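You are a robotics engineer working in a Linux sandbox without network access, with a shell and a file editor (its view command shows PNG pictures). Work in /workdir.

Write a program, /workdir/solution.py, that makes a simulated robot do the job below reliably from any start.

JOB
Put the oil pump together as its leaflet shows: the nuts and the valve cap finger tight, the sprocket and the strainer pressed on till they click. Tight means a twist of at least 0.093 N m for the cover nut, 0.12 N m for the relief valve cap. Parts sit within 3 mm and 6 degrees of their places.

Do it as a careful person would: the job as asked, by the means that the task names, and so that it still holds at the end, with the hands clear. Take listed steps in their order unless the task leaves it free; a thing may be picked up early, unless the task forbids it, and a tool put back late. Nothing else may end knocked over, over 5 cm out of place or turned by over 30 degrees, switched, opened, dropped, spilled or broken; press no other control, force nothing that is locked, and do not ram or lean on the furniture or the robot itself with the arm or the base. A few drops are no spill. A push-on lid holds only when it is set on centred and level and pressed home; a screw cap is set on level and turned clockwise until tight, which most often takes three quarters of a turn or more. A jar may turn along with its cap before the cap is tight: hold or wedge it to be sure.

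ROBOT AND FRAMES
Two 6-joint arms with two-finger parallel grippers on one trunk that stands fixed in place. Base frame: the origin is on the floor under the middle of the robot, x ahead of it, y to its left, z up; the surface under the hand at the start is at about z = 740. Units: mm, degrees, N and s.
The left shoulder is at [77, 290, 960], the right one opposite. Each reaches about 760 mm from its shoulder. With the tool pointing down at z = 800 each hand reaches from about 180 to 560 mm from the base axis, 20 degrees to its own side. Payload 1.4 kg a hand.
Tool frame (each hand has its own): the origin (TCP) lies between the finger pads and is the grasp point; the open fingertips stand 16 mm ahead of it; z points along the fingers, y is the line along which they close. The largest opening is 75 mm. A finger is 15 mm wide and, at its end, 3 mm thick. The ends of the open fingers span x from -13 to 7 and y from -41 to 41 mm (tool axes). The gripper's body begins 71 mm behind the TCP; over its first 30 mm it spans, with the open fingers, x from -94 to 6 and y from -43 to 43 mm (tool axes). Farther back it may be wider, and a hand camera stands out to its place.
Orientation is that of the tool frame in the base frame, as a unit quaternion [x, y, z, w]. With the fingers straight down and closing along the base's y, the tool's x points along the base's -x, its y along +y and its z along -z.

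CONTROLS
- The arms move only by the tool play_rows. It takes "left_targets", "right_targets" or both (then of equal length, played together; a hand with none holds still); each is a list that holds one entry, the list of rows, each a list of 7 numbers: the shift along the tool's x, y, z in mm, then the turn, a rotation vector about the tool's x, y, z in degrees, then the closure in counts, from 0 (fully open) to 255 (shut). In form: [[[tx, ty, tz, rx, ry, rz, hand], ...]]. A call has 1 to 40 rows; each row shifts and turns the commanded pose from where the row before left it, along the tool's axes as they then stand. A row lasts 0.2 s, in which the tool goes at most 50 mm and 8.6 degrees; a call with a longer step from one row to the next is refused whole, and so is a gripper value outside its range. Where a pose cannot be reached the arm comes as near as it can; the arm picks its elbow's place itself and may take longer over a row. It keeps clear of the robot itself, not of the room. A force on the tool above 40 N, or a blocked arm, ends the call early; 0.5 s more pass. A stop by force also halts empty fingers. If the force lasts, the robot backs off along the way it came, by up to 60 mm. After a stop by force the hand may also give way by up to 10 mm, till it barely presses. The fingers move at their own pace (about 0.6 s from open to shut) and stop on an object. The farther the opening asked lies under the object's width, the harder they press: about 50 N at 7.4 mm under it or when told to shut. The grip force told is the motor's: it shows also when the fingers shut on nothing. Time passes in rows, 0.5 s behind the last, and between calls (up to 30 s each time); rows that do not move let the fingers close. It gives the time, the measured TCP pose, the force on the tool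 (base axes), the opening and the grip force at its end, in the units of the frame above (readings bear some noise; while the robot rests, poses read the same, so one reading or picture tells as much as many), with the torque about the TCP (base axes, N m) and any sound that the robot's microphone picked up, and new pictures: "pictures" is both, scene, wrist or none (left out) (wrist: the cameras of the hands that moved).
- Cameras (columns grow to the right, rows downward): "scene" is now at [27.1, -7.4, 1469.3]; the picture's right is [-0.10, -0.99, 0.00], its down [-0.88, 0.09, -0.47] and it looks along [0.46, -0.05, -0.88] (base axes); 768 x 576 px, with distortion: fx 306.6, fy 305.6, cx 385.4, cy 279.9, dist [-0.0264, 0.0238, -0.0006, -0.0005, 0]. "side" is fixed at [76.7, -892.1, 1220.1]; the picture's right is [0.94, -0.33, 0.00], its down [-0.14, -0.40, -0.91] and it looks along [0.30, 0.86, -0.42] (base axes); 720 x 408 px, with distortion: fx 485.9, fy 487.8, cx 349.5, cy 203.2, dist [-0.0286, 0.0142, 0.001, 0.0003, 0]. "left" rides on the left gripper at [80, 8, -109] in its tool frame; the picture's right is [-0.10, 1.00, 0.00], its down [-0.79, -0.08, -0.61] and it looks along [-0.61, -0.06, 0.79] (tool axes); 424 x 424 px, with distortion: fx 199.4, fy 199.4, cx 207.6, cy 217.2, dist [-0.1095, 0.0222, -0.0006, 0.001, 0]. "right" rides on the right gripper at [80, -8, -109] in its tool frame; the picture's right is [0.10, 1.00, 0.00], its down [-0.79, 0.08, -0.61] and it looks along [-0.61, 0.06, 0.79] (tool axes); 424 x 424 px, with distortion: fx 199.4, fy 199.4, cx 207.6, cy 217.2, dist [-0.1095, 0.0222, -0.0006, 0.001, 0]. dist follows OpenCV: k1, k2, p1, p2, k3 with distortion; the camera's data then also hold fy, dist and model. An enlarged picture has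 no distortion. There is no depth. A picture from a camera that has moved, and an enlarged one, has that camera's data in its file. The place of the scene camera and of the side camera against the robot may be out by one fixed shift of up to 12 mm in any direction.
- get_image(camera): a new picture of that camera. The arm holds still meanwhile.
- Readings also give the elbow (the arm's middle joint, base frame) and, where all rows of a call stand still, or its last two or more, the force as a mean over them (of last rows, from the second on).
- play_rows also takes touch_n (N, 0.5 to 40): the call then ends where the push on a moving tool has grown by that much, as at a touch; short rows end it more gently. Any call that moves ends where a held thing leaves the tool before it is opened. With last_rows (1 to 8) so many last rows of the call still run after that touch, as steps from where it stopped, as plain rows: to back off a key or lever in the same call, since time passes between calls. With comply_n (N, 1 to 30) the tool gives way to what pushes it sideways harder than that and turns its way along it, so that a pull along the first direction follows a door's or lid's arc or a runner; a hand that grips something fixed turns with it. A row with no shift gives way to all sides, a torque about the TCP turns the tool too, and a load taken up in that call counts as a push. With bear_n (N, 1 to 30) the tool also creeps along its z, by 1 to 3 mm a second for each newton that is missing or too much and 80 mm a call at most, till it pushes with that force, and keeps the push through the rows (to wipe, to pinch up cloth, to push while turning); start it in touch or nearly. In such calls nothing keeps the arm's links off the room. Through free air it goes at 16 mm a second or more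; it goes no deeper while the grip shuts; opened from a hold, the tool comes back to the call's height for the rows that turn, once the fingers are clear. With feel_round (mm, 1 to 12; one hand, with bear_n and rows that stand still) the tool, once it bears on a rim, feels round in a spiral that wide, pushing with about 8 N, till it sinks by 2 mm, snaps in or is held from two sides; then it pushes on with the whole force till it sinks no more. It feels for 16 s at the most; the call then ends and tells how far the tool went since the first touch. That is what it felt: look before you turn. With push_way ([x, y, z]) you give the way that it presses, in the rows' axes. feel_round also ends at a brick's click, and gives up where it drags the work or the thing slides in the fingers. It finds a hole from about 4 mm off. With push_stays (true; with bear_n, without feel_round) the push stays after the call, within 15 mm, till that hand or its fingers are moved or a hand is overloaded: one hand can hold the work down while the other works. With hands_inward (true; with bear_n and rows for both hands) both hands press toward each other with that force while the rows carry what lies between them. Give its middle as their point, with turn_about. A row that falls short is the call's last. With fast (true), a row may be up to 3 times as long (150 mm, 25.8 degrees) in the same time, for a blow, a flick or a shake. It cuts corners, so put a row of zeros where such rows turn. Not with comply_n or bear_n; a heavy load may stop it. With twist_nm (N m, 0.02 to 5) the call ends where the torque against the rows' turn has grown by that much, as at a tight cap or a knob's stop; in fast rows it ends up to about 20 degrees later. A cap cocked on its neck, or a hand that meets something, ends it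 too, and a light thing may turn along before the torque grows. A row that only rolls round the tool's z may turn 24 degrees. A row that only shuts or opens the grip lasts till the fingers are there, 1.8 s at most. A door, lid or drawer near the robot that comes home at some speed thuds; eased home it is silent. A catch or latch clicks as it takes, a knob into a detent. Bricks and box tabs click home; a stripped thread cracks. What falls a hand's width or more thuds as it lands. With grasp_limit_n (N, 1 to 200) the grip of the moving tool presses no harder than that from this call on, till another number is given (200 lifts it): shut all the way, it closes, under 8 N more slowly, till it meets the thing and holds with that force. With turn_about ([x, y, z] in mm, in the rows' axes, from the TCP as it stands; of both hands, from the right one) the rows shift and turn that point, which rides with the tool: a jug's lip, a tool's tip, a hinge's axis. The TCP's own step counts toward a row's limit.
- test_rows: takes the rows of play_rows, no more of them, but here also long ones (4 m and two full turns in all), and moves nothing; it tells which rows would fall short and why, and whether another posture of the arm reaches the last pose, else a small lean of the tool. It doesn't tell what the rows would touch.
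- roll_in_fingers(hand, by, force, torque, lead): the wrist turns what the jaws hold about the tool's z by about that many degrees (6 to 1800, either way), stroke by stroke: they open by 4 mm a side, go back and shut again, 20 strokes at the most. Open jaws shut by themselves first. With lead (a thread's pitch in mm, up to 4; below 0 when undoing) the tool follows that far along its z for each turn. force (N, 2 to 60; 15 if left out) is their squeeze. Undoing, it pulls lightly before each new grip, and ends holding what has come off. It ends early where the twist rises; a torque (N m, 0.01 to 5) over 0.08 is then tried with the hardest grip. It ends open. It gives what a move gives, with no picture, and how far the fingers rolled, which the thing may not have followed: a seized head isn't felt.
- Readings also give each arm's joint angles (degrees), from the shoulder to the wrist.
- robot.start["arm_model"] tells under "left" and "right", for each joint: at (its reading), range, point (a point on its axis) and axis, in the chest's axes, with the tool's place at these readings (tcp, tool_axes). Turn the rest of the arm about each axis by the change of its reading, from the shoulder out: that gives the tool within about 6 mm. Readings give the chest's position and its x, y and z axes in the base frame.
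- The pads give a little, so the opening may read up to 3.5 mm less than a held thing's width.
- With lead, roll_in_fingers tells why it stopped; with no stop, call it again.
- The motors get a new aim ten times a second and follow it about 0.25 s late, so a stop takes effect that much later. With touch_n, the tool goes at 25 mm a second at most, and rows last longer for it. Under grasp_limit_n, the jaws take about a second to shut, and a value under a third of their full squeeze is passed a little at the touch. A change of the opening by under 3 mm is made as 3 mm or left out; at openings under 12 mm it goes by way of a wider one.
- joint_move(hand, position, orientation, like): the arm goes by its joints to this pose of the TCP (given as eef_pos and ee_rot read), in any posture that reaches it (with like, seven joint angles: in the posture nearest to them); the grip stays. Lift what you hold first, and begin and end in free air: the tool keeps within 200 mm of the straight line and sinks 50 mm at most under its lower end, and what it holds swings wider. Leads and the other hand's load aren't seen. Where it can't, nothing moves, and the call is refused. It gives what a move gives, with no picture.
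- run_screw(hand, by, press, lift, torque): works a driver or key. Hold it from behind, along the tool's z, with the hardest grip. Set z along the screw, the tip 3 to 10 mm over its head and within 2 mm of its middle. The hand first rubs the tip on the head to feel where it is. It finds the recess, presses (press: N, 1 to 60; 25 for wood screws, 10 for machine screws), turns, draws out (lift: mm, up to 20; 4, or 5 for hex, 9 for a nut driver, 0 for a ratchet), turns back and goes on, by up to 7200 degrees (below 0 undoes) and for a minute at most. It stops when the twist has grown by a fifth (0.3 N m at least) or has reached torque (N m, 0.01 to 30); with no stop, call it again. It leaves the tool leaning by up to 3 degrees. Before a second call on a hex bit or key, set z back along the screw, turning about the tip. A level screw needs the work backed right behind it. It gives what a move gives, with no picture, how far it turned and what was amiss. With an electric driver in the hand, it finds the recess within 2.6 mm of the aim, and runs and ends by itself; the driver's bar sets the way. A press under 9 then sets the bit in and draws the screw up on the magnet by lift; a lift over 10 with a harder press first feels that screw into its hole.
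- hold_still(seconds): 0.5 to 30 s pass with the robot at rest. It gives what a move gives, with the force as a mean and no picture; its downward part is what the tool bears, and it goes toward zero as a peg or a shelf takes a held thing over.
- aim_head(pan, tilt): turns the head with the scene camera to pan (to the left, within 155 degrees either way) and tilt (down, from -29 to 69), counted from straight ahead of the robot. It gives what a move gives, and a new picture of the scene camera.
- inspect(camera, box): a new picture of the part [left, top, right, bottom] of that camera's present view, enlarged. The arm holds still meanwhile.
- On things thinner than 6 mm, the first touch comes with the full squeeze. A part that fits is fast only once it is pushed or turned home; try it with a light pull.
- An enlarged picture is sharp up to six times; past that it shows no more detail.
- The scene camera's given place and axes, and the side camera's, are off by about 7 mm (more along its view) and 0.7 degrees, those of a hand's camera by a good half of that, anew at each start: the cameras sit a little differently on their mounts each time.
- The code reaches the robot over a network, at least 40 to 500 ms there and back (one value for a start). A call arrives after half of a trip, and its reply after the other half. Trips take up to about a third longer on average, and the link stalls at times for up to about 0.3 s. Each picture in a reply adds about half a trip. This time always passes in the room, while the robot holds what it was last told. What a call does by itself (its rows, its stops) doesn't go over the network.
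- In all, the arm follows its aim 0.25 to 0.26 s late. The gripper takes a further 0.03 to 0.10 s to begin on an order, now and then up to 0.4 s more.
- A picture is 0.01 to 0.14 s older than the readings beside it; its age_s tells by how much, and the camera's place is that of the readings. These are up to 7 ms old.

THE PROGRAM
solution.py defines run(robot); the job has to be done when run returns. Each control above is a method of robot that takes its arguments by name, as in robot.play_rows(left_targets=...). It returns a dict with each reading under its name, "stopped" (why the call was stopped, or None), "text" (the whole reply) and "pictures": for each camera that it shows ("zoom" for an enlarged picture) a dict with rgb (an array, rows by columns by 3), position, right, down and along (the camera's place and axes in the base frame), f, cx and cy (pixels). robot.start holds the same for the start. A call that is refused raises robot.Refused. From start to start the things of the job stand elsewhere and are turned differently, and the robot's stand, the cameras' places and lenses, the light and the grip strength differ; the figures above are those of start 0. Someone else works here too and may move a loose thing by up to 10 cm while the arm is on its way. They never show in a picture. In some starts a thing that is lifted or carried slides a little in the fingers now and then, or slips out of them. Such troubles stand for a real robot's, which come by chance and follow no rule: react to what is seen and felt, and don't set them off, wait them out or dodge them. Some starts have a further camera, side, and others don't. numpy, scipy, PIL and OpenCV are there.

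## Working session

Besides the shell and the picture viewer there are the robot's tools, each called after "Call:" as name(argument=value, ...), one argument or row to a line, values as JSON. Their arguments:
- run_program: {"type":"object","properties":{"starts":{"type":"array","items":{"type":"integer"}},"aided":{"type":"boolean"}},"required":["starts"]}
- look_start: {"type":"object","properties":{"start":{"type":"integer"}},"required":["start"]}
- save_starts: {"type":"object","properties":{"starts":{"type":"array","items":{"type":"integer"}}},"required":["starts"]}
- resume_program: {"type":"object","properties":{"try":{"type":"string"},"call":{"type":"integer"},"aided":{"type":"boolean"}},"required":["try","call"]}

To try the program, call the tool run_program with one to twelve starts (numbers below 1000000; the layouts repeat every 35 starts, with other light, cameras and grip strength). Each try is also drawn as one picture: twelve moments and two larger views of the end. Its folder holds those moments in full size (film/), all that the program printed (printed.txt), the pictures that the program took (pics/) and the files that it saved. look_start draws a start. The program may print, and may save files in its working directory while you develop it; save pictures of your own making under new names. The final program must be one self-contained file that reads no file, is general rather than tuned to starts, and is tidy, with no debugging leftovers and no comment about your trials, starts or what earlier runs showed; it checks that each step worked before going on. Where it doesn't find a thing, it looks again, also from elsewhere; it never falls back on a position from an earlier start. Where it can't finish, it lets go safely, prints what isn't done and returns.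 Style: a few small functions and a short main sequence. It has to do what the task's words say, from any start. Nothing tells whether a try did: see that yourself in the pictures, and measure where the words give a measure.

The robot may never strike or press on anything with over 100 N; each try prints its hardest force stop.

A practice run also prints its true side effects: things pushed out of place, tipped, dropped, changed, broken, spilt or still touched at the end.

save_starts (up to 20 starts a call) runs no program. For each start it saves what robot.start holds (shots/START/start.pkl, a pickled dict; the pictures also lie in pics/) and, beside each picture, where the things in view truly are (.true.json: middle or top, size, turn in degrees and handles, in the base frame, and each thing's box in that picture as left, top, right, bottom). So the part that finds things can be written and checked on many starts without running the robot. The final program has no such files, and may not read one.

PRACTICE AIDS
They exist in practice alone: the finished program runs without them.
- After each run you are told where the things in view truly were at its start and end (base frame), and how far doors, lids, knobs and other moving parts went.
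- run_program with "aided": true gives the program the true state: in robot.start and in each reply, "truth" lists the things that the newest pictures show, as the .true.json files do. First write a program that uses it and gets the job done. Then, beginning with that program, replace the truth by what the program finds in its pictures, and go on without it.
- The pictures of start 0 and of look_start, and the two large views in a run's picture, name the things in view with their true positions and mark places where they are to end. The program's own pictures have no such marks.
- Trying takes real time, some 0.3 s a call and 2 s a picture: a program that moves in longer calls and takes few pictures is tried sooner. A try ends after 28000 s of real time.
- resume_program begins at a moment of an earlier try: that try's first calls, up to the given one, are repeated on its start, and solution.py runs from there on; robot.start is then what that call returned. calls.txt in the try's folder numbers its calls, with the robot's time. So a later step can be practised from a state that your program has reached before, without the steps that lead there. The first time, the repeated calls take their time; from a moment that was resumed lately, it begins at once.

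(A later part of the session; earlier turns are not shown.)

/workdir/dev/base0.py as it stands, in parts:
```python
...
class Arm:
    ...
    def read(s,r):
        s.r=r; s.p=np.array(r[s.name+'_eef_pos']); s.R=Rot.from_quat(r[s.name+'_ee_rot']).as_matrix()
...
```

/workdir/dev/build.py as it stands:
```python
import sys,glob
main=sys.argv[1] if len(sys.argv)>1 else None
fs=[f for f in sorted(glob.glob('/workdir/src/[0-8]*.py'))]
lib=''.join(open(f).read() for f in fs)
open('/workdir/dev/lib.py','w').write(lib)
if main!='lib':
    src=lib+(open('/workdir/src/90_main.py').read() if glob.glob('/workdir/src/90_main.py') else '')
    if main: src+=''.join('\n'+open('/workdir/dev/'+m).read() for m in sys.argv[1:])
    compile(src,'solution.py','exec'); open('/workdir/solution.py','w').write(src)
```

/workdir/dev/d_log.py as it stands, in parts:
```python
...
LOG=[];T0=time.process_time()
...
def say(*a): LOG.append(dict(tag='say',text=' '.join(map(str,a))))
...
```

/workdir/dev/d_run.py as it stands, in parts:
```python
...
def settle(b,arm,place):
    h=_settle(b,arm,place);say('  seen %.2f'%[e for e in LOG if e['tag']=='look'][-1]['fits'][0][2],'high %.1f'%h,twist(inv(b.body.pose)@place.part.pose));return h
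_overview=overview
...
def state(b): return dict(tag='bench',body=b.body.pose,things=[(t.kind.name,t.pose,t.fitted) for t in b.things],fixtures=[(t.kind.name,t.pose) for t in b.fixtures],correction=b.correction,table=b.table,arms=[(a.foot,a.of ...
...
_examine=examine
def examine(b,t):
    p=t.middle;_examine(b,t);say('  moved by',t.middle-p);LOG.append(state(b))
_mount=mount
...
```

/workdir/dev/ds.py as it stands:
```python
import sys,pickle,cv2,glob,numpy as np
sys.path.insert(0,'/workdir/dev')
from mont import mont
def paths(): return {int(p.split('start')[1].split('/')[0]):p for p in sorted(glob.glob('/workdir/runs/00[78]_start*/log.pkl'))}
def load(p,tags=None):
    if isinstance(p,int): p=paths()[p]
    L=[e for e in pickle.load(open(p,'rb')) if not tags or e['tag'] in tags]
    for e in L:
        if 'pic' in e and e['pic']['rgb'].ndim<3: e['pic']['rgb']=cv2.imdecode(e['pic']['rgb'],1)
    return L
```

```bash
cd /workdir; cat src/40_arm.py src/50_plan.py
```

```text
# ---------------------------------------------------------------- arms

LINKS = [(2, (20, 0, 0)), (1, (0, 0, 264)), (1, (-60, 0, 245)), (1, (0, 0, 74)), (0, (0, 0, 0)), (2, (44, 0, 166.3))]
LOWEST, HIGHEST = np.array([-140, -80, 28, -86, -84, -114]), np.array([140, 112, 168, 86, 84, 114])
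STIFFNESS = np.array([1400, 1400, 1400, 175, 175, 175])  # N mm per degree
OPEN = 75
PINCH = np.array([0, 0, 10.0])
FINGER = np.array([(-52, -75, 22), (-20, -31, 9), (2, -15.5, 4.5), (15, -4.5, 3)])
PADS = Shape(wires=[np.array(wire) * (1, side, 1) for side in (1, -1) for wire in (
    [(6.1, 37.5, 14.6), (-4.7, 37.5, 14.6), (-15.5, 37.5, 3.3), (-29.8, 37.5, -18.7)],
    [(6.4, 39.9, 14.1), (8.1, 42.6, -8.7)])], step=0.7)


def forward(q):
    """The tool's frame, from the arm's foot, at these joint angles."""
    T = np.eye(4)
    for angle, (axis, link) in zip(np.moveaxis(np.asarray(q, float), -1, 0), LINKS):
        T = T @ spin(axis, angle) @ frame(link)
    return T


def backward(T):
    """The joint angles that give these tool frames; NaN where they are out of reach."""
    wrist = T[..., :3, 3] - T[..., :3, :3] @ LINKS[5][1]
    yaw = np.degrees(np.arctan2(wrist[..., 1], wrist[..., 0]))
    M = spin(2, -yaw) @ T
    pitch = np.arctan2(M[..., 0, 2], M[..., 2, 2]) % (2 * np.pi)
    sway, roll = -np.arcsin(M[..., 1, 2].clip(-1, 1)), np.arctan2(M[..., 1, 0], M[..., 1, 1])
    x = np.hypot(wrist[..., 0], wrist[..., 1]) - 20 - 74 * np.sin(pitch)
    z = wrist[..., 2] - 74 * np.cos(pitch)
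    upper, fore = 264, np.hypot(60, 245)
    cosine = (x * x + z * z - upper ** 2 - fore ** 2) / (2 * upper * fore)
    bend = np.arccos(np.where(abs(cosine) <= 1, cosine, np.nan))
    shoulder = np.arctan2(x, z) - np.arctan2(fore * np.sin(bend), upper + fore * np.cos(bend))
    elbow = bend + np.arctan2(60, 245)
    return np.stack([yaw, *np.degrees([shoulder, elbow, pitch - shoulder - elbow, sway, roll])], -1)


def camera_room(q):
    """How many mm the hand's camera has to spare beside the arm's own foot."""
    x, y, z = np.moveaxis(forward(q)[..., :3, :] @ (80, 0, -109, 1), -1, 0)
    return np.sqrt(x * x + y * y + np.maximum(z, 0) ** 2) - 102


def leeway(q):
    """About how many degrees the joints keep from where they cannot go; negative or NaN beyond that."""
    return np.minimum(np.minimum(q - LOWEST, HIGHEST - q).min(-1), camera_room(q) / 3)


def finger_section(z):
    """How far back a finger reaches and how thick it is at this z of the tool frame."""
    return np.interp(z, FINGER[:, 0], FINGER[:, 1]), np.interp(z, FINGER[:, 0], FINGER[:, 2])


def fingers(width):
    """The fingers at an opening, as prisms in the tool frame."""
    levels = (-52, -30, -15, -4, 4, 10, 16)
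    return [Prism(z0, z1, box(back, 7.5, *sorted((side * width / 2, side * (width / 2 + thick)))))
            for z0, z1 in zip(levels, levels[1:]) for back, thick in [finger_section(z0)] for side in (1, -1)]


@cache
def finger_points(width):
    return np.array([(x, side * (width / 2 + y), z) for z in (15, 12, 9, 5, 1, -4, -10, -17, -25, -34, -43, -52)
                     for back, thick in [finger_section(z)] for x in np.linspace(back, 7, 2 + int((7 - back) / 6))
                     for y in (0, thick) for side in (1, -1)])


def block_points(x0, x1, half, z0, z1):
    axes = [np.linspace(a, b, 2 + int((b - a) / 22)) for a, b in ((x0, x1), (-half, half), (z0, z1))]
    return np.array([p for p in product(*axes) if p[0] in (x0, x1) or abs(p[1]) == half or p[2] == z1])


PALM = np.vstack([block_points(-96, 8, 48, -100, -62), block_points(-90, -5, 42, -240, -110),
                  block_points(66, 96, 20, -135, -100), block_points(10, 50, 12, -155, -125)])
SIGHT = np.linspace((12, 0, -8), (80, 0, -109), 15)  # along the camera's line of sight to the jaws


def eased(corners):
    """The tool's frames, a row apart, on a way through joint angles that slows down at each of them."""
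    path = []
    for a, b in zip(corners, corners[1:]):
        fine = forward(np.linspace(a, b, 9))
        steps = np.array([twist(inv(A) @ B) for A, B in zip(fine, fine[1:])])
        count = int(np.ceil(8 * 1.25 * max(norm(steps[:, :3], axis=1).max() / 40, norm(steps[:, 3:], axis=1).max() / 8)))
        u = np.linspace(0, 1, count + 1)[1:, None]
        path.extend(forward(a + (b - a) * (u + u * u * (3 - 2 * u)) / 2))
    return path


class Arm:
    """One arm.  Its pose is where the tool truly is: the readings, corrected by calibration."""

    def __init__(self, robot, name):
        self.robot, self.name, self.side = robot, name, 1 if name == "left" else -1
        self.lens = robot.start["pictures"][name]
        self.stand = self.foot = frame((60, 300 * self.side, 960))
        axes = np.c_[(-0.0976 * self.side, 0.9952, 0), (-0.787, -0.0772 * self.side, -0.612),
                     (-0.609, -0.0597 * self.side, 0.791)]
        self.mount = self.bracket = frame((80.1, 7.85 * self.side, -109.2), Rotation.from_matrix(axes).as_matrix())
        self.offsets, self.magnify, self.closure = np.zeros(6), 1.0, 0
        self.parking = np.array([40.0 * self.side, -22, 112, 86, 0, 0])
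        self.load, self.clicked, self.calibrated = None, False, False
        self.note(robot.start)
        self.aim = forward(self.q)

    def note(self, reply):
        turn = Rotation.from_quat(reply[f"{self.name}_ee_rot"]).as_matrix()
        self.q = backward(inv(self.stand) @ frame(reply[f"{self.name}_eef_pos"], turn))
        self.width, self.stopped = reply[f"{self.name}_grip_width"], reply["stopped"]
        self.clicked |= any(sound in str(reply.get("heard")) for sound in ("snap", "click"))

    def tool(self, q):
        return self.foot @ forward(q + self.offsets)

    def solve(self, T):
        return backward(inv(self.foot) @ T) - self.offsets

    @property
    def pose(self):
        return self.tool(self.q)

    @property
    def lag(self):
        """How far the tool stays above its command: a measure of how hard it rests on something."""
        return apply(forward(self.q), PINCH)[2] - apply(self.aim, PINCH)[2]

    def play(self, frames=(), rest=1, **options):
        """Takes the commanded pose through frames, given from the arm's stand, a row each."""
        frames = [self.aim, *self.reachable(frames)]
        rows = [twist(inv(a) @ b) for a, b in zip(frames, frames[1:])] + [np.zeros(6)] * rest
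        for first in range(0, len(rows), 40):
            targets = [[*map(float, row), self.closure] for row in rows[first:first + 40]]
            self.note(self.robot.play_rows(**{f"{self.name}_targets": [targets]}, **options))
            if self.stopped:
                break
        self.aim = forward(self.q) if self.stopped else frames[-1]

    def reachable(self, solution):
        if not np.isfinite(solution).all():
            raise Trouble(f"the {self.name} arm cannot reach that far")
        return solution

    def slide(self, T, step=8.0, point=PINCH):
        """Moves the command by the way from where the tool is to a pose, which also makes up for
        friction and load.  point is the place in the tool frame that matters most."""
        want, now = forward(self.reachable(self.solve(T))), forward(self.q)
        shift = apply(want, point) - apply(now, point)
        turn = twist(want @ inv(now))[3:]
        turn *= norm(turn) > 0.7
        count = 2 + int(max(norm(shift) / step, norm(turn) / 5))
        self.play([frame(u * shift) @ turned_about(self.aim, apply(self.aim, point), u * turn)
                   for u in np.arange(1, count + 1) / count])

    def rise(self, height):
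        self.slide(raised(self.pose, height))

    def descend(self, T, heights, point=PINCH):
        """Lowers the tool over a pose by stations; each makes up for what the one before missed."""
        for height in heights:
            self.slide(raised(T, height), point=point)

    def wiggle(self, radius, turn):
        """Circles the command round where it is, turning it to and fro."""
        u = np.linspace(0, 1, 33)[1:]
        self.play([frame(size * radius * np.array([np.cos(a), np.sin(a), 0]))
                   @ turned_about(self.aim, apply(self.aim, PINCH), (0, 0, size * turn * np.sin(a / 2)))
                   for a, size in zip(8 * np.pi * u, np.sin(np.pi * u))])

    def swing(self, axis, angle, sink=0, **options):
        """Turns the tool about the upright line through a point."""
        now, shares = forward(self.q), np.linspace(0, 1, int(abs(angle) / 8) + 2)[1:]
        frames = forward(self.solve(np.array([turned_about(self.pose, axis, (0, 0, angle * u)) for u in shares])))
        frames[:, :3, :3] = self.aim[:3, :3] @ now[:3, :3].T @ frames[:, :3, :3]
        frames[:, :3, 3] += self.aim[:3, 3] - now[:3, 3] - sink * UP
        self.play(frames, **options)

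    def push(self, T, point, force):
        """Pushes straight down with a point of the tool that is held up at the pose T: each joint
        is commanded beyond that pose by as much as it gives under the force."""
        q = self.solve(T)
        levers = (self.tool(q + 0.01 * np.eye(6)) - self.tool(q))[:, 2] @ (*point, 1) / np.radians(0.01)
        way = twist(inv(self.aim) @ forward(np.clip(q - force * levers / STIFFNESS, LOWEST, HIGHEST)))
        shares = np.linspace(0, 1, 4 + int(norm(way) / 6))[1:]
        self.play([self.aim @ frame(u * way[:3], u * way[3:]) for u in shares], rest=3)

    def ease(self):
        """Ends any push: the arm is sent to where it is."""
        T = self.stand @ forward(self.q)
        self.note(self.robot.joint_move(hand=self.name, position=T[:3, 3].tolist(),
                                        orientation=Rotation.from_matrix(T[:3, :3]).as_quat().tolist()))
        self.aim = inv(self.stand) @ T

    def open_to(self, width, **options):
        self.closure = int(np.clip(round(255 * (1 - width / OPEN)), 0, 255))
        self.play(**options)

    def look(self, point, span, screens=()):
        """An enlarged view from the hand's camera that covers span mm about a point."""
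        wide = View(self.lens, self.pose @ self.mount)
        picture = self.robot.inspect(camera=self.name, box=wide.box(point, max(span * wide.scale(point), 71)))
        view = View(picture["pictures"]["zoom"], wide.camera, [(fingers(self.width), self.pose), *screens])
        view.focal *= self.magnify
        return view


# ---------------------------------------------------------------- planning

PITCHES = np.array([0, 8, -8, 16, -16, 24, -24, 31, -31, 37, -37, 43, -42, -46, -52, -58])
ROLLS = np.array([0, 15, -15, 30, -30, 40, -40, 50, -50])
GAP = 5
HOVER = 30


class Relief:
    """The heights of the table and of the things on it, on a millimetre grid."""
    CORNER, SIZE = np.array([-200, -1000]), np.array([1250, 1900])

    def __init__(self, things):
        corners = [apply(thing.pose, prism.corners) for thing in things for prism in thing.kind.shape.prisms]
        self.fine = np.full(self.SIZE[::-1], TABLE_Z, np.float32)
        for points in sorted(corners, key=lambda points: points[:, 2].max()):
            hull = cv2.convexHull(np.round(points[:, :2] - self.CORNER).astype(np.int32))
            cv2.fillConvexPoly(self.fine, hull, points[:, 2].max())
        self.near, self.coarse = (cv2.dilate(self.fine, np.ones((n, n), np.uint8)) for n in (7, 23))

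    def above(self, heights, frames, points):
        """For each frame, how far the lowest of its points stays above the heights."""
        x, y, z = np.moveaxis(frames[..., :3, :3] @ points.T + frames[..., :3, 3:], -2, 0)
        i, j = (np.clip(v - c + 0.5, 0, n - 1).astype(int) for v, c, n in zip((x, y), self.CORNER, self.SIZE))
        return (z - heights[j, i]).min(-1)

    def headroom(self, tools, carried):
        """How far the hand, and points that ride with it, stay above everything, low things unseen included."""
        return self.above(np.maximum(self.coarse, TABLE_Z + 30), tools, np.vstack([PALM, carried]))


def grasps(thing, grip):
    """Tool frames, in the thing's frame, that hold it at a grip: a row for each turn about its axis."""
    (x, low, width), axis = grip, thing.pose[:3, 2]
    if abs(axis[2]) > 0.99:
        flats = thing.kind.flats or 15
        turns = np.add.outer(np.arange(0, 360, flats), (0, -15, 15) if flats == 60 else (0,)).ravel()
        headings = np.array([yaw_of(thing.pose)])
    else:
        turns, headings = ROLLS, np.degrees(np.arctan2(axis[1], axis[0])) + np.array([0, 180])
    held = (frame(turn=thing.pose[:3, :3].T) @ spin(2, headings[:, None]) @ spin(1, 180 + PITCHES)).reshape(-1, 4, 4)
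    tips = np.array([(7, 0, 15), (7, 0, 6), (-4.5, 0, 15), (-15.5, 0, 2)])
    held[:, :3, 3] = (0, 0, low) - held[:, :3, :3] @ PINCH
    held[:, 2, 3] -= (held[:, 2, :3] @ (tips - PINCH).T).min(1)
    lowest = ((thing.pose @ held)[:, 2] @ np.c_[tips, np.ones(len(tips))].T).min(1)
    held[:, :3, 3] += np.maximum(TABLE_Z + 2 - lowest, 0)[:, None] * thing.pose[2, :3]
    return frame((x, 0, 0)) @ spin(2, turns[:, None]) @ held[~fouls(thing.kind, held, width)]


def fouls(kind, held, width):
    """In which grasps the fingers would meet a wider part of the thing before they reach its grip."""
    x, y, z = np.moveaxis(held[:, :3, :3] @ finger_points(round(width)).T + held[:, :3, 3:], 1, 0)
    met = np.zeros(x.shape, bool)
    for prism in kind.shape.prisms:
        radius = prism.outline[:, 1].max()
        met |= (radius > width / 2 + GAP) & (np.hypot(x, y) < radius + 1) & (z > prism.z0 - 1.5) & (z < prism.z1 + 1.5)
    return met.any(1)


def backed(tool, height):
    """The tool, drawn back from between its jaws till it is that much higher."""
    way = UP - tool[2, 1] * tool[:3, 1]
    return frame(height * way / way[2]) @ tool


def askew(kind, grasp):
    """By how many degrees the jaws stand off the thing's flats in these grasps."""
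    closing = np.degrees(np.arctan2(grasp[..., 1, 1], grasp[..., 0, 1]))
    return wrap(closing - 90, kind.flats) if kind.flats else 0 * closing


def effort(arm, tools, width, relief, rise=HOVER):
    """How awkward it is to lower the hand to each of these poses; infinite where it cannot be done."""
    q = np.array([arm.solve(tools), arm.solve(raised(tools, rise))])
    room = leeway(q).min(0)
    cost, fit = np.full(room.shape, np.inf), room > 1.5
    tools, points = tools[fit], finger_points(round(min(width + 2 * GAP, OPEN)))
    palm = relief.above(relief.coarse, tools, PALM)
    free = (relief.above(relief.fine, tools, points) > 0.5) & (relief.above(relief.near, tools, PALM) > 2) & (palm > -12)
    tight = 4 * (relief.above(relief.near, tools, points) < 0.5) + np.maximum(15 - palm, 0) / 4 + 20 * (palm < 3)
    lean = np.degrees(np.arccos(np.clip(-tools[:, 2, 2], -1, 1)))
    posture = 16 / room[fit] + (np.maximum(55 - q[:, fit, 2].min(0), 0) / 8) ** 2 + (lean / 22) ** 2
    blind = relief.above(relief.fine, tools, SIGHT) < 0
    cost[fit] = np.where(free, posture + tight + 5 * blind + 12 * abs(tools[:, 2, 1]), np.inf)
    return cost


@dataclass
class Transfer:
    """An arm takes a thing by a grip, at the grasp (tool frame in the thing's), and brings it to the goal."""
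    cost: float
    arm: Arm = None
    thing: Thing = None
    grip: tuple = None
    grasp: np.ndarray = None
    goal: np.ndarray = None


def cost_of(transfer):
    return transfer.cost


def transfers(bench, thing, goals, relief, grips, keyed=False, rise=HOVER, turns=(0,)):
    """For each goal, the easiest way to bring the thing there in one go and to give it the turns.
    Unless the goals are keyed, the thing may arrive turned anyhow about its axis."""
    best = [Transfer(np.inf)] * len(goals)
    for arm, grip in product(bench.arms, grips):
        held = grasps(thing, grip)
        taking = effort(arm, thing.pose @ held, grip[2], relief) + abs(askew(thing.kind, held)) / 4
        taking += 3 * (grip != thing.kind.grip) + bench.whim * RANDOM.random(taking.shape[1])
        fit = np.isfinite(taking) & (keyed | (taking == taking.min(0)))
        if fit.any():
            held, taking = held[fit], taking[fit]
            spins = spin(2, (not keyed) * -np.degrees(np.arctan2(held[:, 1, 2], held[:, 0, 2])))
            tools = goals[:, None, None] @ spin(2, turns)[:, None] @ spins @ held
            costs = taking + effort(arm, tools, grip[2], relief, rise).max(1)
            best = [min(known, Transfer(row[k], arm, thing, grip, held[k], goal @ spins[k]), key=cost_of)
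                    for known, row, k, goal in zip(best, costs, costs.argmin(1), goals)]
    return best


def free_spots(table, relief, radius):
    """A few empty places well within the table's outline, near the robot and far from the things."""
    room = cv2.distanceTransform((relief.fine == TABLE_Z).astype(np.uint8), cv2.DIST_L2, 3)
    spots = [np.array(p) for p in product(range(230, 600, 10), range(-500, 500, 10))
             if cv2.pointPolygonTest(table, p, True) > radius + 50]
    spots = [(min(room[tuple((p - relief.CORNER)[::-1])] - radius, 60) - norm(p - (330, 0)) / 8, p) for p in spots
             if room[tuple((p - relief.CORNER)[::-1])] > radius + 12]
    chosen = []
    for _, p in sorted(spots, key=lambda spot: -spot[0]):
        if all(norm(p - other) > 90 for other in chosen):
            chosen.append(p)
    return chosen[:5]


def shifts(bench, thing):
    """The ways to put a thing down on a free spot, no more tilted than it is, the easiest first."""
    kind, relief, found = thing.kind, bench.relief(thing), []
    spots = free_spots(bench.table, relief, kind.shape.size / 2)
    for spot, tilt in product(spots, [tilt for tilt in kind.tilts if tilt < tilt_of(thing.pose) + 10]):
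        stance = kind.stances(tilt)[0]
        stance = frame((*-apply(stance, kind.shape.middle)[:2], 0)) @ stance
        poses = frame((*spot, TABLE_Z)) @ spin(2, np.arange(0, 360, 24)) @ stance
        ways = transfers(bench, thing, poses, relief, (kind.grip, *kind.spare * (tilt > 0)))
        found += [min(ways, key=cost_of)] if tilt % 180 == 0 and kind.period < 360 else ways
    return sorted((way for way in found if way.cost < np.inf), key=cost_of)


def plan(bench, thing, goals, *needs):
    """The first transfer on the thing's easiest way to a goal, and whether it ends there.
    Where two transfers will not do, it rights the thing as far as it can, or clears its neighbour away."""
    relief, grips = bench.relief(thing), [thing.kind.grip]
    best = direct = min(transfers(bench, thing, goals, relief, grips, *needs), key=cost_of)
    for first in shifts(bench, thing) if direct.cost > 14 else []:
        if first.cost + 9 < best.cost:
            then = min(transfers(bench, Thing(thing.kind, first.goal), goals, relief, grips, *needs), key=cost_of)
            first.cost += 8 + min(then.cost, 200 + tilt_of(first.goal))
            best = min(best, first, key=cost_of)
    for other in bench.besides(thing) if best.cost == np.inf else []:
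        near = norm(other.middle - thing.middle) < (other.kind.shape.size + thing.kind.shape.size) / 2 + 25
        if near and other.kind.grip and not other.fitted:
            best = min([best, *shifts(bench, other)], key=cost_of)
    if best.cost == np.inf:
        raise Trouble(f"no way was found to bring the {thing.kind.name} to its place")
    return best, best is direct


def travel(arm, q, relief, load=()):
    """Moves an arm to joint angles, no higher over the things than it needs.  load: points of what it holds."""
    ends = np.array([arm.q, arm.reachable(q)])
    carried = np.vstack([finger_points(round(arm.width)), np.reshape(load, (-1, 3))])
    places, rooms = arm.tool(ends)[:, None, :3, 3], relief.headroom(arm.tool(ends), carried)[:, None]
    ways = []
    for lift, out in sorted(product((0, 3, 6, 10, 14, 19, 25, 32, 40), (0, 10, 22)), key=sum):
        high = np.clip(ends + (0, -lift, -out, 0.7 * (lift + out), 0, 0), LOWEST, HIGHEST)
        across = np.linspace(*high, 80)
        tools = arm.tool(across)
        needed = np.minimum((rooms - 2 + norm(tools[:, :3, 3] - places, axis=2) / 2).min(0), 25)
        ways.append((min((relief.headroom(tools, carried) - needed).min(), camera_room(across).min()), high))
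        if ways[-1][0] >= 0:
            break
    way = eased([arm.q, *max(ways, key=lambda way: way[0])[1], q])
    drift = twist(inv(forward(arm.q)) @ arm.aim)
    fading = np.linspace(1, 0, len(way) + 1)[1:]
    arm.play([T @ frame(u * drift[:3], u * drift[3:]) for T, u in zip(way, fading)], rest=2)
    if arm.stopped or abs(arm.q - q).max() > 5:
        raise Trouble(f"the {arm.name} arm did not arrive: {arm.stopped or 'it was held up'}")
```

```bash
cd /workdir/dev; export OPENBLAS_NUM_THREADS=1; python3 - <<'E'
s=open('d_run.py').read()
s=s.replace("'high %.1f'%h,","'high %.1f'%(-99 if h is None else h),")
s=s.replace("p=t.middle;_examine(b,t);say('  moved by',t.middle-p);LOG.append(state(b))","p=t.middle;r=_examine(b,t);say('  moved by',t.middle-p,r);LOG.append(state(b));return r")
open('d_run.py','w').write(s)
E
python3 build.py d_log.py d_run.py; ls /tmp/tiles*.pkl; time timeout 500 python3 mock.py 2 1
```

```text
/tmp/tiles.pkl
/tmp/tiles0.pkl
/tmp/tiles1.pkl
/tmp/tiles10.pkl
/tmp/tiles11.pkl
/tmp/tiles12.pkl
/tmp/tiles13.pkl
/tmp/tiles16.pkl
/tmp/tiles2.pkl
/tmp/tiles26.pkl
/tmp/tiles28.pkl
/tmp/tiles31.pkl
/tmp/tiles6.pkl
/tmp/tiles8.pkl
/tmp/tiles9.pkl
The oil pump is assembled.
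MB 304 cpu 52 calls 706 looks 222
start 2 time 1630 looks 222
The oil pump is assembled.
MB 304 cpu 94 calls 517 looks 175
start 1 time 1333 looks 175
real	1m33.860s
user	1m34.360s
sys	0m0.457s
```

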